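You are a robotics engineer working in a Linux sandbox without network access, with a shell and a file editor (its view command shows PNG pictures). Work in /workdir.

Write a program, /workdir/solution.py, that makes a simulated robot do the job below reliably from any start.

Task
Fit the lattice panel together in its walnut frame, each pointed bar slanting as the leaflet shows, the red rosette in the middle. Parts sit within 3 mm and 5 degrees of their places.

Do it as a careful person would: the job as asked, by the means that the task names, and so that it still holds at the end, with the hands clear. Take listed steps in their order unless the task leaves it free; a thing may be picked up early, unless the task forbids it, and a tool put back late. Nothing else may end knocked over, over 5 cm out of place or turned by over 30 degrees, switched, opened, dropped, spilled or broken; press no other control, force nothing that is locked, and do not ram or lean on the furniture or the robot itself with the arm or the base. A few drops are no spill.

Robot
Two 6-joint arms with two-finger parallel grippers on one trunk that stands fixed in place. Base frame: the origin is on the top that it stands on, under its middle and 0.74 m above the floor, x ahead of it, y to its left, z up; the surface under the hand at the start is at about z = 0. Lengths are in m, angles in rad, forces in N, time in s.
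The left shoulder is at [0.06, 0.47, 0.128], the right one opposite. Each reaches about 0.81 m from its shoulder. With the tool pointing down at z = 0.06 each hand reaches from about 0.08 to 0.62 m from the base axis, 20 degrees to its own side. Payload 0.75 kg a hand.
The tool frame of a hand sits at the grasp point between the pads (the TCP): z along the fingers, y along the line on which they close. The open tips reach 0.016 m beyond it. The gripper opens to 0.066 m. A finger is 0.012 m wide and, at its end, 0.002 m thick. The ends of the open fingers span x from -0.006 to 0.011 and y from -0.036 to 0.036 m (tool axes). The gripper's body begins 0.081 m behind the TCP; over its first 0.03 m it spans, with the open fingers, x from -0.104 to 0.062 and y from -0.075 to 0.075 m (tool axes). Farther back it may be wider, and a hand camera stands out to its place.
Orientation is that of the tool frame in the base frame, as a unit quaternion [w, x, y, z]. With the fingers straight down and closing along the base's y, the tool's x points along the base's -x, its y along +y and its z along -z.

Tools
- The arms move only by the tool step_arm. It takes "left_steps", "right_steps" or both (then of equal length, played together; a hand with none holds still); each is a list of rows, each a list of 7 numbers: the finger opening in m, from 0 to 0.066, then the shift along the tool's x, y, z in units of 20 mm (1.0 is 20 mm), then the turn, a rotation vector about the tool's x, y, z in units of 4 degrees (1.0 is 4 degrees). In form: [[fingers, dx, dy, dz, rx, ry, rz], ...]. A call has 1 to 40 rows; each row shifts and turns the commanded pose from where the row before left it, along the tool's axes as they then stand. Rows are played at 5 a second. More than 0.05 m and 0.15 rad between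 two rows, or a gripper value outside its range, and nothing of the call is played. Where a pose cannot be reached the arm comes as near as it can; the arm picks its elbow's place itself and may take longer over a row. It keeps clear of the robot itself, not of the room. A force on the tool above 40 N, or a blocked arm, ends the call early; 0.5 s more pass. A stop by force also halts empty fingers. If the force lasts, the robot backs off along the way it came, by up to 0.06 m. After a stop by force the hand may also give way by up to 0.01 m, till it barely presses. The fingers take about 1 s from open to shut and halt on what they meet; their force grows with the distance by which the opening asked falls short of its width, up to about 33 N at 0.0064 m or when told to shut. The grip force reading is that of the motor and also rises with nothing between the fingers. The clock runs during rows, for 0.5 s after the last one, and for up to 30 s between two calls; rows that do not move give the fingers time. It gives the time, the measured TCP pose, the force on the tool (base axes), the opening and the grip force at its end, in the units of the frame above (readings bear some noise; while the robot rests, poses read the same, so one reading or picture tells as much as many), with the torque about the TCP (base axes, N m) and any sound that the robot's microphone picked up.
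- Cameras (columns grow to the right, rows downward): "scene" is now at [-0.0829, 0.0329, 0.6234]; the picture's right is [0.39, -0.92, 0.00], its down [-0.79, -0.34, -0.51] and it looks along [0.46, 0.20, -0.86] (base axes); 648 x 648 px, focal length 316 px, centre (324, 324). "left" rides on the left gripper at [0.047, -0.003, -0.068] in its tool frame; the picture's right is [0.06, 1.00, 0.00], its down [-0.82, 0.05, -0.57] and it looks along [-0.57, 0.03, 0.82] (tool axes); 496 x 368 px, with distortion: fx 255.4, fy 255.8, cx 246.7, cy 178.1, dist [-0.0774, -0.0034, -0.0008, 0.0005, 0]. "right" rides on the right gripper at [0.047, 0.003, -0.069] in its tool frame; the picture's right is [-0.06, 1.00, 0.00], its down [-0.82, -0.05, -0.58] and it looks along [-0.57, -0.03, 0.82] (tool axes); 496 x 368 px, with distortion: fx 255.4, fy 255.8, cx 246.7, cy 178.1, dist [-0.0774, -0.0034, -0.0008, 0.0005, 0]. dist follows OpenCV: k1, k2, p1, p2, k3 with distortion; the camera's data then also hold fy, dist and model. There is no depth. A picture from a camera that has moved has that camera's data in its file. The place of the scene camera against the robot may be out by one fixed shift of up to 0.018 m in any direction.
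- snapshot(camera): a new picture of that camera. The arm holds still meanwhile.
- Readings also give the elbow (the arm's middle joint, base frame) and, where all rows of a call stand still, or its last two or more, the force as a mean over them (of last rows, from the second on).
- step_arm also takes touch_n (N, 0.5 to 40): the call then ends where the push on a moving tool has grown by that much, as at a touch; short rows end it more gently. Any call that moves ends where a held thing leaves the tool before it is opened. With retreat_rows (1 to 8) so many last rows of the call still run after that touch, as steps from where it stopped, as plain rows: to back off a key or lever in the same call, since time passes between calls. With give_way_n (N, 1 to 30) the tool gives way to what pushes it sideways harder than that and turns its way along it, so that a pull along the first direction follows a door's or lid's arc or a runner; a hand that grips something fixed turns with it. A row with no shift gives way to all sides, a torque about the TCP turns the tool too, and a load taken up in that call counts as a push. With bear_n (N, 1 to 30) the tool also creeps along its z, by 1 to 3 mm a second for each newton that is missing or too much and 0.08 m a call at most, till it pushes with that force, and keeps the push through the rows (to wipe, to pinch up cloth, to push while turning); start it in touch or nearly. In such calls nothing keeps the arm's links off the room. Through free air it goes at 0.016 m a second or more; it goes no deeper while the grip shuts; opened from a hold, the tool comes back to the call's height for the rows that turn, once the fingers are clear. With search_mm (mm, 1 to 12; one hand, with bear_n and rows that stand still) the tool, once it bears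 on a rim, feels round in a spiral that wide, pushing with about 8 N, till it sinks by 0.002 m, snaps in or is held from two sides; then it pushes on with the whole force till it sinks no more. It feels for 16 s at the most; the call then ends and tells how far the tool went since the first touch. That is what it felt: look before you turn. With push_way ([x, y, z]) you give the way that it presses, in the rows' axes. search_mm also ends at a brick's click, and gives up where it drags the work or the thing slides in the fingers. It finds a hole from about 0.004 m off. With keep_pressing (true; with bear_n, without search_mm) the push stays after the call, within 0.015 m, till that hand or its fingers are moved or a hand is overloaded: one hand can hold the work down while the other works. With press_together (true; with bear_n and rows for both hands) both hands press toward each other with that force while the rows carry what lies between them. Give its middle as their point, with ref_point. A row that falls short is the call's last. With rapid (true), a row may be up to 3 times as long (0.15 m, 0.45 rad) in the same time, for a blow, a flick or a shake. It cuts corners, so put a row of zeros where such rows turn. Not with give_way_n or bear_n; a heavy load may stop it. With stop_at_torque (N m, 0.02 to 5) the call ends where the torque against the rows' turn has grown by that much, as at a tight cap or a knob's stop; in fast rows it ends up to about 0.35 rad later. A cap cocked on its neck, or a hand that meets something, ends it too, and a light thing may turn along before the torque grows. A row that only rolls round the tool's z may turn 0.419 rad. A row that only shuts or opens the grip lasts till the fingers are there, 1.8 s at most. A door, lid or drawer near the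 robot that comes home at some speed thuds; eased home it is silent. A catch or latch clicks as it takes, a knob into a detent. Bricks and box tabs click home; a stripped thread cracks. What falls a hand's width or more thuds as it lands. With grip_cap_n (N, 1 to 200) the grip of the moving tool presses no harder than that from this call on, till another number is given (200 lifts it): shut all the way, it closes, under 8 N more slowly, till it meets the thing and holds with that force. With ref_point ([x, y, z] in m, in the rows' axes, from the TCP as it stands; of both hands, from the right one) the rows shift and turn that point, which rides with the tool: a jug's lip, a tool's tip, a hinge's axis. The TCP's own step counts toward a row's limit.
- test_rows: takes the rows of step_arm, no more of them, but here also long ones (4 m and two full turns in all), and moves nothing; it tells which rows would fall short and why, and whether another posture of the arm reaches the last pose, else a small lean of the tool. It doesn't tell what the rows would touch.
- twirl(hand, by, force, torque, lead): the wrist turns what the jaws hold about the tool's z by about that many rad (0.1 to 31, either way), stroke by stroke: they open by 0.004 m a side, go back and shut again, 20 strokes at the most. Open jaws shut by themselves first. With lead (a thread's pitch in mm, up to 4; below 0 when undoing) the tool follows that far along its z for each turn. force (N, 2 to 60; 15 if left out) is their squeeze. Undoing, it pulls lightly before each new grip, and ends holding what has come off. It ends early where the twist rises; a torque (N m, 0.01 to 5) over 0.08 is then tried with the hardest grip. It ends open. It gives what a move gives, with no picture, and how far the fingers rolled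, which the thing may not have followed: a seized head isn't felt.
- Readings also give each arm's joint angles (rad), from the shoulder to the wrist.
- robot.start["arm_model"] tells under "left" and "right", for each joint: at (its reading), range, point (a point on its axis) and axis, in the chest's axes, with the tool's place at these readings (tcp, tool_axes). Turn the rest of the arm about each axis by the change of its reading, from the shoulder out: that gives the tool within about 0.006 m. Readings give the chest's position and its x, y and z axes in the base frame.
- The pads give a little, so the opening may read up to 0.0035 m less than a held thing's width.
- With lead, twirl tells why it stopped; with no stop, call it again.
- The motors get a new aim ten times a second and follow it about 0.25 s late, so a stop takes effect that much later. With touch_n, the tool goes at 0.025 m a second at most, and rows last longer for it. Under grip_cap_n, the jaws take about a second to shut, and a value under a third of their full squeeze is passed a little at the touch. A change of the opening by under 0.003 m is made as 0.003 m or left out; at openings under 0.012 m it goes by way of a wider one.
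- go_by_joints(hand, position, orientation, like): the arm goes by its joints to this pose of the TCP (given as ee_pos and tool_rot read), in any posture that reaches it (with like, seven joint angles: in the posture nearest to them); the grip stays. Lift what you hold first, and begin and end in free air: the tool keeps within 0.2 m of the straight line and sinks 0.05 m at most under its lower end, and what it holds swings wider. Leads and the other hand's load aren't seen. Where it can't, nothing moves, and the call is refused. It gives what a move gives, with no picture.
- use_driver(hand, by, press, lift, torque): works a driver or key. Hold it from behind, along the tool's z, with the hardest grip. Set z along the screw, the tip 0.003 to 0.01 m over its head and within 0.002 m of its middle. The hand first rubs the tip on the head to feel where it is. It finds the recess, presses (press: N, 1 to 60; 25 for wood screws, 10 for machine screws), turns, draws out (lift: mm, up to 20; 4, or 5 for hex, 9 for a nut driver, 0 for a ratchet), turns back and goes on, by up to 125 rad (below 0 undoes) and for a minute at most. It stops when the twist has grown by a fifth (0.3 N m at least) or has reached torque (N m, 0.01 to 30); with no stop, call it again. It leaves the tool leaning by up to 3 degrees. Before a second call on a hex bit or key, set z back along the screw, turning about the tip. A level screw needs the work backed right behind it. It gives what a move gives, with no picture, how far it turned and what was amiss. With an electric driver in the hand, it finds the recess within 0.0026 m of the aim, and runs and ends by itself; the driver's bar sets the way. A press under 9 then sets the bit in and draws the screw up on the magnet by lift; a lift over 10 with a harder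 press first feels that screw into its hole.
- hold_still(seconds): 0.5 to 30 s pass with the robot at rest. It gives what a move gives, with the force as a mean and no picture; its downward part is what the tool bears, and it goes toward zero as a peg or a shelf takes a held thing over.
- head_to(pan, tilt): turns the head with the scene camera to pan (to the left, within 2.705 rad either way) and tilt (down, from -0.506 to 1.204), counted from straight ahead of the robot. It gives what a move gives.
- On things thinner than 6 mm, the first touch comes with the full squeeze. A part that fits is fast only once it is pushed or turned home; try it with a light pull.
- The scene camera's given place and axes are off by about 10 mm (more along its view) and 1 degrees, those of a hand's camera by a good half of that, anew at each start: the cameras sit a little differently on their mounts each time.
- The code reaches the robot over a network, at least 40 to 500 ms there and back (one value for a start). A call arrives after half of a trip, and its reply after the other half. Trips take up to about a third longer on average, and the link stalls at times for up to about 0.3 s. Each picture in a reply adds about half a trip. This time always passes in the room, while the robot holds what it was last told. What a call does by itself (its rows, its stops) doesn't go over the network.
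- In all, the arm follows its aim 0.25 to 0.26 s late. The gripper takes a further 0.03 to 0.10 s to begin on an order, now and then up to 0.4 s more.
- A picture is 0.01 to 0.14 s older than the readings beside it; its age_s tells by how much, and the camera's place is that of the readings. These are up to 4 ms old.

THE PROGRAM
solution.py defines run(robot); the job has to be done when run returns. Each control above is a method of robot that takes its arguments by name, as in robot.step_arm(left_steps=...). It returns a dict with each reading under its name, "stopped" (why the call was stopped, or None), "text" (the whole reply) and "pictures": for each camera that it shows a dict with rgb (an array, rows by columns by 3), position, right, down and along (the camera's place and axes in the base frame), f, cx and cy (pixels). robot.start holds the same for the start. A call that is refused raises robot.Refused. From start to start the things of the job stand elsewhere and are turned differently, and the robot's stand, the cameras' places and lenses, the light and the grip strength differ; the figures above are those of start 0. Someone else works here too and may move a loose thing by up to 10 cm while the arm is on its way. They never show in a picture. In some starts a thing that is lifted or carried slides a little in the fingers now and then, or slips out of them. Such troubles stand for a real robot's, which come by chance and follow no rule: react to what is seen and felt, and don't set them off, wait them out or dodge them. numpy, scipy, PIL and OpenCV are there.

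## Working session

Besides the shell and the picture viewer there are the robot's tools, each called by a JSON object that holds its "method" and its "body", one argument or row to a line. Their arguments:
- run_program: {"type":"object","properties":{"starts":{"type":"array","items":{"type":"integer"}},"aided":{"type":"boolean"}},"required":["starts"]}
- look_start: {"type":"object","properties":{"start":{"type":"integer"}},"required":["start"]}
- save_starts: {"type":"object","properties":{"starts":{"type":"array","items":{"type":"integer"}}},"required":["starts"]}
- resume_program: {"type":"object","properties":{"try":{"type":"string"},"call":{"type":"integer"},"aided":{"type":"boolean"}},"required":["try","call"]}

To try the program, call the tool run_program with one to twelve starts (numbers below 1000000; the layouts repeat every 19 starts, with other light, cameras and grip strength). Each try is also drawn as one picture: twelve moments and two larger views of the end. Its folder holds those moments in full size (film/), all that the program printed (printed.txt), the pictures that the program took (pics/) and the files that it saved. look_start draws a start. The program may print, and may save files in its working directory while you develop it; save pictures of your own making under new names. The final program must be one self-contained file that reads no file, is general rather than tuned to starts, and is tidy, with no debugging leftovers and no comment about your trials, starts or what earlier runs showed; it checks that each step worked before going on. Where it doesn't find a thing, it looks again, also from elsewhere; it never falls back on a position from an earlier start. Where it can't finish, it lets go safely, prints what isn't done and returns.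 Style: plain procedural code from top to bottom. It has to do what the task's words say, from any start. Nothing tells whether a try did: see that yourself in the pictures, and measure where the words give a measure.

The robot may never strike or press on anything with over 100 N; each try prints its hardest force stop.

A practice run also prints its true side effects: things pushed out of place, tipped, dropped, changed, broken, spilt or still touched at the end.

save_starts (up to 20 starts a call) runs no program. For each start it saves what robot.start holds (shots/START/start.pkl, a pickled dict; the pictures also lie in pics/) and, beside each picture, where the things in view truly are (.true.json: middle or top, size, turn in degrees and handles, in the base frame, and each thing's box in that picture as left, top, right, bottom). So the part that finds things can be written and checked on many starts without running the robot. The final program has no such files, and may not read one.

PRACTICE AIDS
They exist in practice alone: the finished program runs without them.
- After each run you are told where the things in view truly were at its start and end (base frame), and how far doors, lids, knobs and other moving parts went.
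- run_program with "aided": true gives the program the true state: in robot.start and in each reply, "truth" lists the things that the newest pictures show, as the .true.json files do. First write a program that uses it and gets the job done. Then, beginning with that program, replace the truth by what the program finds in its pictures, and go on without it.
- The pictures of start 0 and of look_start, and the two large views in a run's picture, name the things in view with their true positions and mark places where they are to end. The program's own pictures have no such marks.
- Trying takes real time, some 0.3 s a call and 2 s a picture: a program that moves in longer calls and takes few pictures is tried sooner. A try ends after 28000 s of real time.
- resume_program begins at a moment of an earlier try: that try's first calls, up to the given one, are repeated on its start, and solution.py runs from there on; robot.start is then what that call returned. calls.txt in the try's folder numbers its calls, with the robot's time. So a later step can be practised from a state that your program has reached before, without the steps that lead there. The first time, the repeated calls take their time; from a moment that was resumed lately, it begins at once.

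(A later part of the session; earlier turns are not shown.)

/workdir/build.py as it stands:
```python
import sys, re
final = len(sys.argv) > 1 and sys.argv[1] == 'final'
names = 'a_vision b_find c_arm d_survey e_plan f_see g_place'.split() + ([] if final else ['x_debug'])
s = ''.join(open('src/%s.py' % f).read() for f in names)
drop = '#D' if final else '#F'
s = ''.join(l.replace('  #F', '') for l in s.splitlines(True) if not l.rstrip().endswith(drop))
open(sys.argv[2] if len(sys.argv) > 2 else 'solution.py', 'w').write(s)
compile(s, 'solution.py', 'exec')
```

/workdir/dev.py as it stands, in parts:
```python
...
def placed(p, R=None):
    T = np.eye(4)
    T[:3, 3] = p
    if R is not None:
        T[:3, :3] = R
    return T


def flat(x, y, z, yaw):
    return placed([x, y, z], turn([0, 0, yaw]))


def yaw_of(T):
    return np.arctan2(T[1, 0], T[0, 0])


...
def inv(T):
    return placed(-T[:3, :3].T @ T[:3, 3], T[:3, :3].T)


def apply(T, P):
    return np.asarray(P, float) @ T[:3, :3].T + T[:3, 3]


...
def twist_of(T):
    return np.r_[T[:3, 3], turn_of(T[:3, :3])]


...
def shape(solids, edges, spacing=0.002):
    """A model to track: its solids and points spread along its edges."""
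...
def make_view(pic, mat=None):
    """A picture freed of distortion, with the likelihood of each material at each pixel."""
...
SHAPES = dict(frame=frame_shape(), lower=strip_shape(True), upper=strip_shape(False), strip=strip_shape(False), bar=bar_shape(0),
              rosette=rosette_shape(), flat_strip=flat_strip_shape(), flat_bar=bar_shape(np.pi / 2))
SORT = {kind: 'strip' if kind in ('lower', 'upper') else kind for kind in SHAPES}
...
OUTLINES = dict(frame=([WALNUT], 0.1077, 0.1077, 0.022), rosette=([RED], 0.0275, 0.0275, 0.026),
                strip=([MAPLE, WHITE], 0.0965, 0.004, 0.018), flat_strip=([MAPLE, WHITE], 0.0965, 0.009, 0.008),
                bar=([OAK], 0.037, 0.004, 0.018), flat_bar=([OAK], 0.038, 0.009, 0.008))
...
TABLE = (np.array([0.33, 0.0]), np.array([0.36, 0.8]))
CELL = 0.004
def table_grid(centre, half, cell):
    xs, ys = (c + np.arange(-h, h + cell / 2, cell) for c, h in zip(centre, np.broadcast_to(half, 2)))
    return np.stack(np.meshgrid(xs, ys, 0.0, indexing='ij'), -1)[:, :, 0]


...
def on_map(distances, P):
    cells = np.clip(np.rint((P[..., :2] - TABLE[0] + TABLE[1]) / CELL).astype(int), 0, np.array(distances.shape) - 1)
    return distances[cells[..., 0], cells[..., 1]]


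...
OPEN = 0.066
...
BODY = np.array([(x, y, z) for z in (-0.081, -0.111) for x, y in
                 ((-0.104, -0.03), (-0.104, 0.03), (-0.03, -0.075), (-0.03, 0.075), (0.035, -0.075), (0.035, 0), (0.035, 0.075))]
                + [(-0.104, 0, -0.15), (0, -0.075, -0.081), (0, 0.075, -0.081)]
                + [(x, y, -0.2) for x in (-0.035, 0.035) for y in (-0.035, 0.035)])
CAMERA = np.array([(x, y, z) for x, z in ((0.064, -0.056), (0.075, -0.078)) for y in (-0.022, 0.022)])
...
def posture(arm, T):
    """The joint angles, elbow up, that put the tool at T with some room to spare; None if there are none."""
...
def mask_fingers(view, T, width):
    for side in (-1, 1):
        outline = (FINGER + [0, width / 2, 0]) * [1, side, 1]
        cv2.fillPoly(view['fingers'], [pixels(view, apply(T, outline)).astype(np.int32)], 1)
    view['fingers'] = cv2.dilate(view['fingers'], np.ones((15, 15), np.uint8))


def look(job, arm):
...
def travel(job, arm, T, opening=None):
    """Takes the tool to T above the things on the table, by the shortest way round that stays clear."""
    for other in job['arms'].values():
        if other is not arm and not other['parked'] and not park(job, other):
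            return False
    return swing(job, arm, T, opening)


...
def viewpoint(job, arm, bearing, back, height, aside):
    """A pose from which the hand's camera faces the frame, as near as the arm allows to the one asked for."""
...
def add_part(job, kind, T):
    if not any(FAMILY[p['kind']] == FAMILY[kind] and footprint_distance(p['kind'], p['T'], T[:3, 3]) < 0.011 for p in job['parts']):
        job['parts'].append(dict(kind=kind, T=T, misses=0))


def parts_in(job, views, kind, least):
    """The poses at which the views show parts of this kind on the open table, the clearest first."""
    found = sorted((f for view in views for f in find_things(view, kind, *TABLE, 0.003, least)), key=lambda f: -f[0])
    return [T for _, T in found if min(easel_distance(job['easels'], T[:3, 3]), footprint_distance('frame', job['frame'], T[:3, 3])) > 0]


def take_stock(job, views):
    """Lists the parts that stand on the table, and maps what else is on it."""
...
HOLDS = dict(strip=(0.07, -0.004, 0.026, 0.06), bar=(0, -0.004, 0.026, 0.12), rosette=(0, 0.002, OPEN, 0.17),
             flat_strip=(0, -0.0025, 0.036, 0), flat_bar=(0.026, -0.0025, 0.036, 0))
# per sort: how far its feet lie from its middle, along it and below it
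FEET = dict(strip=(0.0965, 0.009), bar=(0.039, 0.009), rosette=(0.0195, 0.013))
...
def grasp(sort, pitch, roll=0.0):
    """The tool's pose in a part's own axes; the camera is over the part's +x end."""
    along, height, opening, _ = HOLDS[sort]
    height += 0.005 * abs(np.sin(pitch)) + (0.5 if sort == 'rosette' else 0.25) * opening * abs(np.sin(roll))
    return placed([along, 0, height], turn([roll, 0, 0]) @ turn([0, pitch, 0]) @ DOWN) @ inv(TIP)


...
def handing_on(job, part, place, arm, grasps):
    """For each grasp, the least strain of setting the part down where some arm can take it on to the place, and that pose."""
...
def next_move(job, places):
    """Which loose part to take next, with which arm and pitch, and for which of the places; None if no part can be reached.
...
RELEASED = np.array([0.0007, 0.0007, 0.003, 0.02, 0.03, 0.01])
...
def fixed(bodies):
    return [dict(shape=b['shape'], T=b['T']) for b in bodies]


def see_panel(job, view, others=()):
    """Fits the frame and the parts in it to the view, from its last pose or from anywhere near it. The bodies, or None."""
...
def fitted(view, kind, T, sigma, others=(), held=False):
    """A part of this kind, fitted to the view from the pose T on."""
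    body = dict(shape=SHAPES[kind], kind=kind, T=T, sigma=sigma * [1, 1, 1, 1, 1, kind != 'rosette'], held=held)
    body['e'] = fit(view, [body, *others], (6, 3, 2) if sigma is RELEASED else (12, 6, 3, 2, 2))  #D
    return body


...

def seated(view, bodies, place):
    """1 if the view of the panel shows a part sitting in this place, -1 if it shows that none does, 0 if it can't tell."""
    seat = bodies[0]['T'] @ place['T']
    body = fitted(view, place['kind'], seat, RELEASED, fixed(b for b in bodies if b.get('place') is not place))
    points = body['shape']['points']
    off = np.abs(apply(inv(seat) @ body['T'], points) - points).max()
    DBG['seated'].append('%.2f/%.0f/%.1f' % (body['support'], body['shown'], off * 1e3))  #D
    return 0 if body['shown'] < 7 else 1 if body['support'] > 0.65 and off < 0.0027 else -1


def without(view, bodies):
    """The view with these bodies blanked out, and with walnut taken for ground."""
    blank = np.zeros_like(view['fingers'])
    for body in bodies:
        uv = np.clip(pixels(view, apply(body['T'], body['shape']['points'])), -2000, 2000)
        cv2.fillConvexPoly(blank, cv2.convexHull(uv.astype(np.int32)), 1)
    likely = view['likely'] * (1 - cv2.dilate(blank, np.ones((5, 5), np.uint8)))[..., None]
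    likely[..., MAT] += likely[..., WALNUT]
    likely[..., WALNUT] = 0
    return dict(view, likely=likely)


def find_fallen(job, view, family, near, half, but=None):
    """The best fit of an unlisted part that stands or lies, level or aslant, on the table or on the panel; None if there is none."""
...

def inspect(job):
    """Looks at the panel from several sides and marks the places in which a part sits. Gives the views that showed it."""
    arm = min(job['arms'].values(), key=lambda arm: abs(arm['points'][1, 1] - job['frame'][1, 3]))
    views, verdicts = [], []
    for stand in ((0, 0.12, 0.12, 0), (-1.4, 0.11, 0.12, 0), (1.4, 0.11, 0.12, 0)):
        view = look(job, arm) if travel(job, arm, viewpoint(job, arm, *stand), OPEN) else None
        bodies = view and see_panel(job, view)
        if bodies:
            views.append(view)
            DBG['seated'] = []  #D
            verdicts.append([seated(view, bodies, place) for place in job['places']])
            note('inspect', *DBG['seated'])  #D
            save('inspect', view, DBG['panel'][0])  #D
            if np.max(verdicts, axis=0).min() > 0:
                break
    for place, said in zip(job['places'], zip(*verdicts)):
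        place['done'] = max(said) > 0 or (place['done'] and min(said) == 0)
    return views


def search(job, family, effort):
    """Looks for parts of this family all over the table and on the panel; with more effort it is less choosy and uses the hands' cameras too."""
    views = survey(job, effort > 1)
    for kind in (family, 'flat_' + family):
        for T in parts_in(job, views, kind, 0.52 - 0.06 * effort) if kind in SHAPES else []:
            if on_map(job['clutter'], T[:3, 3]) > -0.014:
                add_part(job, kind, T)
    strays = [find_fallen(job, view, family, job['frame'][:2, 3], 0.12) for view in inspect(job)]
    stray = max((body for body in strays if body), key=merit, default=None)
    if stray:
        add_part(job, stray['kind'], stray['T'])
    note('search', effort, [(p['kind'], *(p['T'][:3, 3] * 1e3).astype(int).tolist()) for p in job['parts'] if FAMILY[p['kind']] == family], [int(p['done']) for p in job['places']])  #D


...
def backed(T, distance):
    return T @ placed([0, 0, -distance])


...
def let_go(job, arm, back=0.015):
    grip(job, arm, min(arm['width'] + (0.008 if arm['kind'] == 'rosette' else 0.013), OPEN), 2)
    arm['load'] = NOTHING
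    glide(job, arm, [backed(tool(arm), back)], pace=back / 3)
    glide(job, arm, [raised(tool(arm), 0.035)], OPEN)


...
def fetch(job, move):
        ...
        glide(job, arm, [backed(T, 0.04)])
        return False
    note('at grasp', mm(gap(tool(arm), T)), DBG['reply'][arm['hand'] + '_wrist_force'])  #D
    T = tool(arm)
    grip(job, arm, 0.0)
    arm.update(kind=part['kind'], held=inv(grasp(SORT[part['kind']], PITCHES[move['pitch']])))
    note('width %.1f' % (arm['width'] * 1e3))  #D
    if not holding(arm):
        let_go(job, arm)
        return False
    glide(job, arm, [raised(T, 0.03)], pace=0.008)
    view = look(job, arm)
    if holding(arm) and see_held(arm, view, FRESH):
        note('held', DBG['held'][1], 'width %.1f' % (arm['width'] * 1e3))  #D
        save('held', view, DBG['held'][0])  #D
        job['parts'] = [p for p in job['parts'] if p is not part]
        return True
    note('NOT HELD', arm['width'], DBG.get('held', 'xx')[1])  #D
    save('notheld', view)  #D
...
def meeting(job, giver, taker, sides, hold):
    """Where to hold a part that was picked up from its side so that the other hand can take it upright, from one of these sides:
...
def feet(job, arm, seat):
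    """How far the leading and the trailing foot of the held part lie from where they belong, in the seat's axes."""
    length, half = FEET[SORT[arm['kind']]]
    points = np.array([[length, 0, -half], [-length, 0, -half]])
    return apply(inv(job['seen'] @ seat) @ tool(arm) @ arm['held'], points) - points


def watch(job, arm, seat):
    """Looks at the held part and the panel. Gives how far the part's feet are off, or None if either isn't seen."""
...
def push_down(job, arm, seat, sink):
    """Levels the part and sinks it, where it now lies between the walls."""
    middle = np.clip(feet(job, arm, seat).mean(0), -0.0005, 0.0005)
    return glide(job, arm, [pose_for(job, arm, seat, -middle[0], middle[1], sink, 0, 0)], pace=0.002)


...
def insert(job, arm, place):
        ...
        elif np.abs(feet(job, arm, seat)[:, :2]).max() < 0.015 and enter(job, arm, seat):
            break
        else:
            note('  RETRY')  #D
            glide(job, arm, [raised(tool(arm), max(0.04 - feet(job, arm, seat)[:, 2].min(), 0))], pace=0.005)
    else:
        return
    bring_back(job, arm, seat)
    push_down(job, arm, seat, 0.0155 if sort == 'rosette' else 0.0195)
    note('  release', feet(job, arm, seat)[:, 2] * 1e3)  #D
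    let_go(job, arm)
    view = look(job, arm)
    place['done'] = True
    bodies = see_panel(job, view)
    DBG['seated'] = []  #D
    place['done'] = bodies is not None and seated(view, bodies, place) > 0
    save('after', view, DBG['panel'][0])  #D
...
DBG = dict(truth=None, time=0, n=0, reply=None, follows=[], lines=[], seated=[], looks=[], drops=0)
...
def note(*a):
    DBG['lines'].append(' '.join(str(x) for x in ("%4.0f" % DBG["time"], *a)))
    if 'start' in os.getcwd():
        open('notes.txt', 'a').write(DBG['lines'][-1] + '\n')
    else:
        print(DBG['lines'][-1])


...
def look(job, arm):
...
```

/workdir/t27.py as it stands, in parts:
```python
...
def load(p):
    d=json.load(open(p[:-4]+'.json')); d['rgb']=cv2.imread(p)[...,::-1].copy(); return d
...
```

```bash
cd /workdir; cat > t37.py <<'EOF'
import pickle, time
exec(open('dev.py').read())
save=lambda *a,**k:None
start,LOG0,J=pickle.load(open('runs/016_start107/log.pkl','rb'))
job=J; job['robot']=None
scenes=[r['pictures']['scene'] for n,kw,r in LOG0 if n=='snapshot' and kw['camera']=='scene'][3:6]
views=[make_view(p) for p in scenes]
for v,f in zip(views,job['fixes']): v['T']=f@v['T']
job['frame']=flat(0.33,0.15,0,0); job['seen']=job['frame']
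for p in job['places']: p['done']=False
t0=time.time(); take_stock(job,views); print(time.time()-t0,[p['kind'] for p in job['parts']])
c=job['clutter'][::-1,::-1]
im=np.stack([(c>0)*120+(c>0.03)*80,(c>-0.014)*200,(c>0)*200],-1).astype(np.uint8)
for fam in ('strip','bar','rosette'):
  for kind in (fam,'flat_'+fam):
    if kind in SHAPES:
        L=parts_in(job,views,kind,0.34)
        n0=len(job['parts'])
        for T in L:
            if on_map(job['clutter'],T[:3,3])>-0.014: add_part(job,kind,T)
        print(kind,len(L),[p['T'][:2,3]*1e3 for p in job['parts'][n0:]])
for p in job['parts']:
    u=np.rint((p['T'][:2,3]-TABLE[0]+TABLE[1])/CELL).astype(int); cv2.circle(im,(int(c.shape[1]-1-u[1]),int(c.shape[0]-1-u[0])),2,(0,0,255),-1)
cv2.imwrite('v/clutter.png',cv2.resize(im,None,fx=3,fy=3,interpolation=cv2.INTER_NEAREST))
take_stock(job,views)
L,R=job['arms']['left'],job['arms']['right']
for giver,taker in ((L,R),(R,L)):
  for fam in ('bar','strip'):
    for pitch in (0,0.4,0.58):
        giver.update(kind='flat_'+fam,held=inv(grasp('flat_'+fam,pitch)))
        for side in (1,-1):
            hold=grasp(fam,np.radians(23))
            plan=meeting(job,giver,taker,(side,),hold)
            if plan is None: print(giver['hand'],fam,pitch,side,None); continue
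            A=plan[0]@inv(giver['held']); B=plan[0]@plan[1]@hold
            PA,PB=apply(A,np.vstack([BODY,CAMERA])),apply(B,np.vstack([BODY,CAMERA]))
            qa,qb=posture(giver,A),posture(taker,B)
            print(giver['hand'],fam,pitch,side,plan[0][:3,3]*1e3,np.degrees(yaw_of(plan[0])).round(),'gap %.0f'%(1e3*np.linalg.norm(PA[:,None]-PB,axis=-1).min()),qa,qb,posture(taker,backed(B,0.1)) is not None)
job['parts']=[dict(kind='flat_bar',T=flat(0.3,-0.1,0.004,0.3),misses=0),dict(kind='bar',T=flat(0.33,0.15,0.03,0.3),misses=0)]
t0=time.time(); m=next_move(job,[p for p in job['places'] if p['kind']=='bar']); print(time.time()-t0)
job['parts'].pop(); m=next_move(job,[p for p in job['places'] if p['kind']=='bar'])
L.update(kind='flat_bar',held=inv(grasp('flat_bar',0)))
t0=time.time(); print(handing_on(job,L,job['places'][5],L,inv(L['held'])[None]),time.time()-t0)
EOF
python3 t37.py
```

```text
4.902602434158325 ['strip', 'strip', 'strip', 'strip', 'bar', 'bar', 'bar', 'bar', 'bar', 'bar', 'bar', 'bar', 'rosette']
strip 12 []
flat_strip 12 []
bar 25 []
flat_bar 31 [array([ 202., -793.]), array([ 202., -667.])]
rosette 4 []
left bar 0 1 [300.  80. 140.] 150.0 gap 32 [ 0.7  0.2  1.8  0.9  1.2 -0.2] [ 1.   0.4  1.5  0.8  0.6 -2.3] True
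left bar 0 -1 [350. -80. 140.] 30.0 gap 32 [ 1.1  0.4  1.4 -0.   0.5 -1.6] [ 0.7  0.1  1.9  1.   0.8 -0.3] True
left bar 0.4 1 [300.  80. 140.] 150.0 gap 54 [ 0.8 -0.   2.1  1.1  0.7 -0.3] [ 1.   0.4  1.5  0.8  0.6 -2.3] True
left bar 0.4 -1 [250. -80. 140.] 30.0 gap 54 [ 1.1  0.3  1.6  0.8  0.6 -2.3] [ 0.9 -0.1  2.2  1.1  0.6 -0.3] True
left bar 0.58 1 [350.  80. 140.] 150.0 gap 68 [ 0.7 -0.   2.1  1.3  0.5 -0.5] [ 0.9  0.5  1.3  0.8  0.7 -2.3] True
left bar 0.58 -1 [350. -80. 140.] 30.0 gap 68 [ 0.8  0.6  1.2  1.   0.9 -2.5] [ 0.7  0.1  1.9  1.   0.8 -0.3] True
left strip 0 1 [250.  80. 140.] 150.0 gap 54 [ 0.8  0.1  1.9  0.9  1.1 -0.2] [ 1.   0.3  1.6  0.9  0.6 -2.4] True
left strip 0 -1 [350. -80. 140.] 30.0 gap 54 [ 1.1  0.4  1.4 -0.1  0.5 -1.5] [ 0.7 -0.1  2.2  1.1  0.7 -0.4] True
left strip 0.4 1 [250.  80. 140.] 150.0 gap 91 [ 0.9 -0.1  2.2  1.1  0.6 -0.3] [ 1.   0.3  1.6  0.9  0.6 -2.4] True
left strip 0.4 -1 [300. -80. 140.] 30.0 gap 91 [ 1.   0.4  1.5  0.8  0.6 -2.3] [ 0.8 -0.2  2.3  1.1  0.6 -0.3] True
left strip 0.58 1 [350.  80. 140.] 150.0 gap 95 [ 0.7  0.1  2.   1.2  0.5 -0.5] [ 0.8  0.5  1.3  0.8  0.8 -2.4] True
left strip 0.58 -1 [350. -80. 140.] 30.0 gap 95 [ 0.9  0.6  1.3  1.   0.9 -2.5] [ 0.7 -0.1  2.2  1.1  0.7 -0.4] True
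right bar 0 1 [350.  80. 140.] -30.0 gap 32 [ 1.   0.4  1.4 -0.   0.5 -1.6] [ 0.7  0.1  1.9  1.   0.8 -0.3] True
right bar 0 -1 [300. -80. 140.] -150.0 gap 32 [ 0.7  0.2  1.8  0.9  1.2 -0.2] [ 1.   0.4  1.5  0.8  0.6 -2.3] True
right bar 0.4 1 [250.  80. 140.] -30.0 gap 54 [ 1.1  0.3  1.6  0.8  0.6 -2.3] [ 0.9 -0.1  2.2  1.1  0.6 -0.3] True
right bar 0.4 -1 [300. -80. 140.] -150.0 gap 54 [ 0.8 -0.   2.1  1.1  0.7 -0.3] [ 1.   0.4  1.5  0.8  0.6 -2.3] True
right bar 0.58 1 [350.  80. 140.] -30.0 gap 68 [ 0.8  0.6  1.2  1.   0.9 -2.5] [ 0.7  0.1  1.9  1.   0.8 -0.3] True
right bar 0.58 -1 [350. -80. 140.] -150.0 gap 68 [ 0.7 -0.   2.1  1.3  0.5 -0.5] [ 0.9  0.5  1.3  0.8  0.7 -2.3] True
right strip 0 1 [350.  80. 140.] -30.0 gap 54 [ 1.1  0.4  1.4 -0.1  0.5 -1.5] [ 0.7 -0.1  2.2  1.1  0.7 -0.4] True
right strip 0 -1 [250. -80. 140.] -150.0 gap 54 [ 0.8  0.1  1.9  0.9  1.1 -0.2] [ 1.   0.3  1.6  0.9  0.6 -2.4] True
right strip 0.4 1 [300.  80. 140.] -30.0 gap 91 [ 1.   0.4  1.5  0.8  0.6 -2.3] [ 0.8 -0.2  2.3  1.1  0.6 -0.3] True
right strip 0.4 -1 [250. -80. 140.] -150.0 gap 91 [ 0.9 -0.1  2.2  1.1  0.6 -0.3] [ 1.   0.3  1.6  0.9  0.6 -2.4] True
right strip 0.58 1 [350.  80. 140.] -30.0 gap 95 [ 0.9  0.6  1.3  1.   0.9 -2.5] [ 0.7 -0.1  2.2  1.1  0.7 -0.4] True
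right strip 0.58 -1 [350. -80. 140.] -150.0 gap 95 [ 0.7  0.1  2.   1.2  0.5 -0.5] [ 0.8  0.5  1.3  0.8  0.8 -2.4] True
   0 move bar [330. 150.  30.] -> [64. 64.] left pitch 0 cost 12.5 direct 12.5
0.02232527732849121
   0 move flat_bar [ 300. -100.    4.] -> [  0. -64.] right pitch 0 cost 0.5 direct 2.3
(array([0.]), array([[[1. , 0. , 0. , 0.1],
        [0. , 1. , 0. , 0.2],
        [0. , 0. , 1. , 0. ],
        [0. , 0. , 0. , 1. ]]])) 0.6659739017486572
```

View /workdir/v/clutter.png

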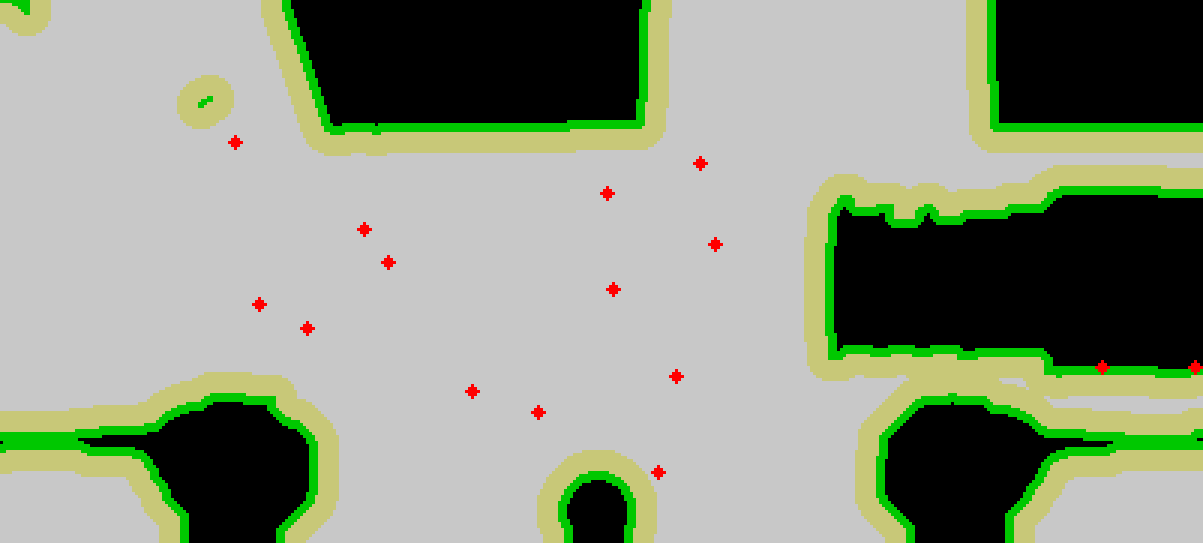

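```bash
cd /workdir; python3 - <<'EOF'
p='src/f_see.py'; s=open(p).read()
s=s.replace("if on_map(job['clutter'], T[:3, 3]) > -0.014:","if on_map(job['clutter'], table_grid(T[:2, 3], 0.016, 0.016)).min() > -0.015:")
open(p,'w').write(s)
EOF
python3 build.py && python3 build.py dbg dev.py; cat > t38.py <<'EOF'
import pickle, time
exec(open('dev.py').read())
save=lambda *a,**k:None
D=pickle.load(open('data/014_start100.pkl','rb'))
def view_of(d):
    v = make_view(d['pic'], d['arm'].get('mat')); v['T'] = d['T']; mask_fingers(v, d['tool'], d['arm']['width']); return v
for i,d in enumerate(D):
    if d['caller']!='insert': continue
    v=view_of(d); job=dict(places=d['places'],seen=d['seen'],frame=d['frame'],home=d['frame'][:2,3],parts=[]); DBG['truth']=d['truth']
    bodies=see_panel(job,v); DBG['seated']=[]; t0=time.time()
    r=[seated(v,bodies,p) for p in job['places']]
    print(i,''.join('+' if x>0 else '-' if x else '.' for x in r),''.join(str(int(p['done'])) for p in job['places']),'%.1fs'%(time.time()-t0),*[s for s,x,p in zip(DBG['seated'],r,job['places']) if (x>0)!=p['done'] and (x or p['done']) and (p['done'] or float(s[:4])>0.4)])
    new=[p for p,q in zip(job['places'],prev if i>20 else [dict(done=False)]*13) if p['done'] and not q['done']]; prev=[dict(p) for p in job['places']]
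    if new:
        new[0]['done']=False; t0=time.time()
        find_fallen(job,v,SORT[new[0]['kind']],job['frame'][:2,3],0.12); print('   %.1fs'%(time.time()-t0))
EOF
python3 t38.py
```

```text
23 ------------- 1000000000000 0.3s 0.99/69/5.5Traceback (most recent call last):
  File "/workdir/t38.py", line 13, in <module>
    new=[p for p,q in zip(job['places'],prev if i>20 else [dict(done=False)]*13) if p['done'] and not q['done']]; prev=[dict(p) for p in job['places']]
                                        ^^^^
NameError: name 'prev' is not defined
```

```bash
cd /workdir; sed -i 's/^for i,d in enumerate(D):/prev=[dict(done=False)]*13\nfor i,d in enumerate(D):/; s/prev if i>20 else \[dict(done=False)\]\*13/prev/' t38.py; python3 t38.py
```

```text
23 ------------- 1000000000000 0.2s 0.99/69/5.5
   0 fallen strip [249.4  36.2  21.3] yaw 80 lean [-4.3  0.1] support 0.96 met 51 n 1 true [239.  34.  15.] yaw 81.0 tilt 0
   4.4s
35 +-----.------ 1100000000000 0.3s 0.99/49/5.3
   0 fallen strip [186.4  41.8  19.9] yaw 80 lean [ 1.5 -0.8] support 0.93 met 53 n 1 true [176.  44.  15.] yaw -99.0 tilt 0
   5.4s
45 ++-------.--- 1110000000000 0.3s 0.97/42/3.5
   0 fallen strip [227.9  67.5  20.8] yaw -10 lean [-4.5  0.5] support 0.94 met 47 n 1 true [214.  71.  15.] yaw 171.0 tilt 180
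   5.7s
56 +++-----.---- 1111000000000 0.3s 0.97/19/3.1
   0 fallen strip [214.2   7.1  20.1] yaw -10 lean [0.8 0. ] support 0.96 met 41 n 1 true [204.   9.  15.] yaw 171.0 tilt 180
   4.9s
66 ++-++.------- 1111100000000 0.3s 0.76/26/3.8
   0 fallen rosette [221.4  38.1  19.7] yaw 0 lean [-0.2 -1.3] support 0.91 met 74 n 1 true [209.  40.  19.] yaw -161.0 tilt 0
   1.0s
76 -+++++-.-.... 1111110000000 0.3s 0.88/23/4.2
   0 fallen bar [291.4  92.9  17.8] yaw -54 lean [3.5 2.7] support 0.96 met 30 n 1 true [282.  93.  15.] yaw 126.0 tilt 0
   2.5s
88 +++++.-+--.-. 1111110100000 0.3s 0.88/2/0.8
   0 fallen bar [269.7 -33.9  17.1] yaw 35 lean [5.3 3. ] support 0.96 met 20 n 1 true [262. -32.  15.] yaw -144.0 tilt 0
   2.5s
98 ++++++-+.+--- 1111110101000 0.3s
   0 fallen bar [207.9 -23.4  17.3] yaw 35 lean [-0.3 -0. ] support 0.98 met 31 n 1 true [199. -22.  15.] yaw -144.0 tilt 0
   2.7s
111 ++++++++-+-.- 1111111101000 0.3s
   0 fallen bar [282.8  28.1  14.7] yaw -55 lean [-0.1  7.1] support 0.99 met 28 n 1 true [272.  31.  15.] yaw 126.0 tilt 0
   1.9s
130 +++++...-.-+- 1111111101010 0.3s 0.00/0/0.0 0.00/0/0.0 0.00/0/0.0 0.00/0/0.0
   0 fallen bar [159.1  49.7  20. ] yaw -56 lean [13.2 -2.5] support 0.93 met 23 n 1 true [146.  51.  15.] yaw 125.0 tilt 0
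   3.0s
145 +++++...-+.++ 1111111101011 0.3s 0.00/0/0.0 0.00/0/0.0 0.00/0/0.0
   0 fallen bar [144.4 -14.   16.6] yaw -54 lean [ 4.6 -0.5] support 0.98 met 21 n 1 true [135. -14.  15.] yaw -53.0 tilt 0
   3.0s
157 -+++++++++-++ 1111111111011 0.5s 0.91/21/4.0
   0 fallen bar [229.9  99.6  18. ] yaw 36 lean [-2.8 -0. ] support 0.95 met 31 n 1 true [218. 102.  15.] yaw -144.0 tilt 0
   2.7s
168 .++++...++++. 1111111111111 0.3s 0.29/2/0.4 0.00/0/0.0 0.00/0/0.0 0.00/0/0.0 0.66/4/1.0
   0 fallen bar [160.  106.6  16.4] yaw 35 lean [1.2 2.7] support 0.86 met 18 n 1 
   3.2s
```

```bash
cd /workdir; for s in 102 103 105 107; do grep -E "locate|held" runs/016_start$s/notes.txt | python3 -c "
import sys,re
out=[];z=0
for l in sys.stdin:
    v=[float(x) for x in re.search(r'\[(.*?)\]',l)[1].split()]
    if 'locate' in l:
        k=l.split()[2]
        if k=='strip': z=0
        z+=v[2]; last=k
    else: out.append('%s %.1f/%.1f'%(last[:3],z,v[2])); z=0
print(' | '.join(out))
"; done
```

```text
low -1.3/0.8 | low -1.2/0.7 | upp -0.5/0.6 | upp -1.7/1.9 | ros -1.3/-0.8 | bar -0.1/1.3 | bar -0.2/0.0 | bar -0.4/0.5 | bar 1.1/1.0 | bar 0.6/1.7 | bar -0.2/-0.1 | bar -1.0/-0.3 | bar -1.1/-0.1
low -0.3/0.4 | low -1.6/1.1 | upp -0.3/-1.0 | upp -1.6/0.5 | ros -2.3/1.4 | bar 0.0/-0.7 | bar 0.3/0.6 | bar 0.9/0.4 | bar 0.7/-1.2 | bar 0.8/1.6 | bar -1.5/1.1 | bar -0.7/1.9 | bar 0.4/-1.4
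low 0.0/0.3 | low 0.4/0.9 | upp 0.5/-0.0 | upp 0.0/1.2 | ros 0.1/-0.1 | bar -0.3/1.3 | bar -0.6/0.3 | bar -0.3/1.1 | bar -0.7/0.1 | bar -1.1/1.0 | bar -1.1/-0.0 | bar 0.0/-1.3 | bar -1.3/0.8
low 1.7/-0.9 | low -1.1/1.5 | upp -1.1/0.4 | upp -0.3/-0.1 | ros -1.0/1.0 | bar -0.9/1.3 | bar -0.2/-0.8 | bar 0.2/-0.3 | bar -0.8/0.9 | bar -0.7/0.9 | bar -0.5/-0.4 | bar 0.2/0.3 | bar -1.1/-0.6
```

```bash
cd /workdir; cat > t39.py <<'EOF'
import pickle, time, sys
exec(open('dev.py').read())
save=lambda *a,**k:None
def view_of(d):
    v = make_view(d['pic'], d['arm'].get('mat')); v['T'] = d['T']; mask_fingers(v, d['tool'], d['arm']['width']); return v
rows=[]
for name in sys.argv[1:]:
  D=pickle.load(open('data/%s.pkl'%name,'rb'))
  for i,d in enumerate(D):
    if d['caller']!='insert': continue
    v=view_of(d); job=dict(places=d['places'],seen=d['seen'],frame=d['frame'],home=d['frame'][:2,3],parts=[])
    bodies=see_panel(job,v)
    if not bodies: continue
    for p in job['places']:
        if not p['done']: continue
        seat=bodies[0]['T']@p['T']; L=OUTLINES[SORT[p['kind']]][1]
        for dz in (0,-0.005):
          s2=seat@placed([0,0,dz])
          b=fitted(v,p['kind'],s2,RELEASED,fixed(b for b in bodies if b.get('place') is not p))
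          if b['shown']<7: continue
          x=twist_of(inv(s2)@b['T']); J=np.array([[0,0,1,0,-L,0],[0,0,1,0,L,0]])
          z=J@x; sd=np.sqrt(np.diag(J@b['cov']@J.T)); k=(z-2*sd).argmax()
          rows.append((p['kind'],dz,b['support'],z[k]*1e3,sd[k]*1e3,x[2]*1e3,np.sqrt(b['cov'][2,2])*1e3))
for kind in ('lower','upper','rosette','bar'):
  for dz in (0,-0.005):
    a=np.array([r[2:] for r in rows if r[0]==kind and r[1]==dz])
    print(kind,dz,len(a),'support',np.percentile(a[:,0],[0,5,50]).round(2).tolist(),'z',np.percentile(a[:,1],[5,50,90,100]),'sd',np.percentile(a[:,2],[10,50,90]),'z-2sd',np.percentile(a[:,1]-2*a[:,2],[5,25,50,90,100]),'zc',np.percentile(a[:,3],[5,50,90,100]))
EOF
python3 t39.py 014_start100 014_start104 013_start0 014_start109
```

```text
lower 0 87 support [0.6, 0.76, 0.93] z [-1.3 -0.   1.8  5.5] sd [0.5 1.3 2.7] z-2sd [-6.1 -3.2 -2.1 -0.8  1.9] zc [-0.8 -0.   1.2  2.8]
lower -0.005 88 support [0.0, 0.17, 0.93] z [0.2 4.7 5.6 9.3] sd [0.5 1.3 2.8] z-2sd [-6.5  0.6  2.7  4.1  5.6] zc [0.2 4.4 5.3 7. ]
upper 0 73 support [0.62, 0.77, 0.94] z [-0.7 -0.2  0.7  3.8] sd [0.5 0.9 2.6] z-2sd [-6.1 -2.8 -1.8 -1.1 -0.6] zc [-0.6  0.   0.7  3.4]
upper -0.005 73 support [0.0, 0.11, 0.91] z [0.2 4.7 5.3 5.6] sd [0.5 0.9 2.8] z-2sd [-6.   0.7  3.   3.8  4.3] zc [-0.6  4.2  4.9  5.4]
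rosette 0 31 support [0.81, 0.84, 0.9] z [-1.8 -0.2  0.3  0.5] sd [0.2 0.4 0.8] z-2sd [-3.  -1.9 -1.1 -0.4 -0. ] zc [-1.6 -0.5  0.   0.2]
rosette -0.005 31 support [0.71, 0.81, 0.9] z [3.  4.7 5.1 5.4] sd [0.2 0.5 0.8] z-2sd [1.7 2.8 3.5 4.5 5. ] zc [2.9 4.  4.7 5.2]
bar 0 67 support [0.74, 0.83, 0.95] z [-1.4  0.   1.2  2. ] sd [0.6 0.8 1.3] z-2sd [-3.8 -2.9 -1.5 -0.5  0.7] zc [-1.4 -0.2  0.8  1.7]
bar -0.005 66 support [0.24, 0.53, 0.94] z [0.8 4.3 5.7 6.7] sd [0.6 0.9 1.3] z-2sd [-1.6  1.2  2.3  4.1  5.5] zc [-0.4  4.   5.3  6. ]
```

```bash
cd /workdir; python3 - <<'EOF'
p='src/f_see.py'; s=open(p).read()
a=s.index("def seated("); b=s.index("def without(")
s=s[:a]+'''def seated(view, bodies, place):
    """The vote of a view of the panel on a place: 1 if a part sits there, -1 if none does, -3 if one stands proud, 0 if it can't tell."""
    seat = bodies[0]['T'] @ place['T']
    body = fitted(view, place['kind'], seat, RELEASED, fixed(b for b in bodies if b.get('place') is not place))
    if body['shown'] < 7:
        DBG['seated'].append('.')  #D
        return 0
    off, length = twist_of(inv(seat) @ body['T']), FEET[SORT[place['kind']]][0]
    ends = np.array([[0, 0, 1, 0, -length, 0], [0, 0, 1, 0, length, 0]])
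    proud = (ends @ off - 2 * np.sqrt(np.diag(ends @ body['cov'] @ ends.T))).max()
    DBG['seated'].append('%.2f/%.0f/%.1f' % (body['support'], body['shown'], proud * 1e3) if body['support'] > 0.4 else '-')  #D
    return -1 if body['support'] < 0.58 or np.abs(off[:2]).max() > 0.003 else -3 if proud > 0.0023 else 1


'''+s[b:]
a=s.index("def inspect("); b=s.index("def search(")
s=s[:a]+'''def inspect(job):
    """Looks at the panel from three sides and marks the places in which a part sits. Gives the views that showed it."""
    arm = min(job['arms'].values(), key=lambda arm: abs(arm['points'][1, 1] - job['frame'][1, 3]))
    views, votes = [], np.zeros(len(job['places']))
    for bearing in (-1.4, 0, 1.4):
        view = look(job, arm) if travel(job, arm, viewpoint(job, arm, bearing, 0.11, 0.12, 0), OPEN) else None
        bodies = view and see_panel(job, view)
        if bodies:
            views.append(view)
            DBG['seated'] = []  #D
            votes += [seated(view, bodies, place) for place in job['places']]
            note('inspect', *DBG['seated'])  #D
            save('inspect', view, DBG['panel'][0])  #D
    for place, vote in zip(job['places'], votes):
        place['done'] = vote > 0 or (place['done'] and vote == 0)
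    return views


'''+s[b:]
open(p,'w').write(s)

p='src/e_plan.py'; s=open(p).read()
s=s.replace("flat_strip=(0, -0.0025, 0.036, 0), flat_bar=(0.026, -0.0025, 0.036, 0)","flat_strip=(0, -0.0035, 0.036, 0), flat_bar=(0.026, -0.0035, 0.036, 0)")
open(p,'w').write(s)

p='src/g_place.py'; s=open(p).read()
old=s[s.index("    push_down(job, arm, seat, 0.0155 if sort"):s.index("    let_go(job, arm)\n    view = look(job, arm)\n    place['done'] = True")]
new='''    bottom = 0.0025 if sort == 'rosette' else 0
    for extra in (0.0015, 0.005, 0.009):
        off = watch(job, arm, seat) if push_down(job, arm, seat, 0.018 - bottom + extra) else None
        if off is None or off[:, 2].max() < bottom + 0.003:
            break
    note('  release', feet(job, arm, seat)[:, 2] * 1e3)  #D
'''
s=s.replace(old,new)
open(p,'w').write(s)
EOF
python3 build.py && python3 build.py dbg dev.py; python3 t38.py | grep -v "s$" | cut -c1-100 | head -8
```

```text
   0 fallen strip [249.4  36.2  21.3] yaw 80 lean [-4.3  0.1] support 0.96 met 51 n 1 true [239.  34
   0 fallen strip [186.4  41.8  19.9] yaw 80 lean [ 1.5 -0.8] support 0.93 met 53 n 1 true [176.  44
   0 fallen strip [227.9  67.5  20.8] yaw -10 lean [-4.5  0.5] support 0.94 met 47 n 1 true [214.  7
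   0 fallen strip [214.2   7.1  20.1] yaw -10 lean [0.8 0. ] support 0.96 met 41 n 1 true [204.   9.
   0 fallen rosette [221.4  38.1  19.7] yaw 0 lean [-0.2 -1.3] support 0.91 met 74 n 1 true [209.  4
   0 fallen bar [291.4  92.9  17.8] yaw -54 lean [3.5 2.7] support 0.96 met 30 n 1 true [282.  93.  
88 +++++.-+--.-. 1111110100000 0.3s .
   0 fallen bar [269.7 -33.9  17.1] yaw 35 lean [5.3 3. ] support 0.96 met 20 n 1 true [262. -32.  1
```

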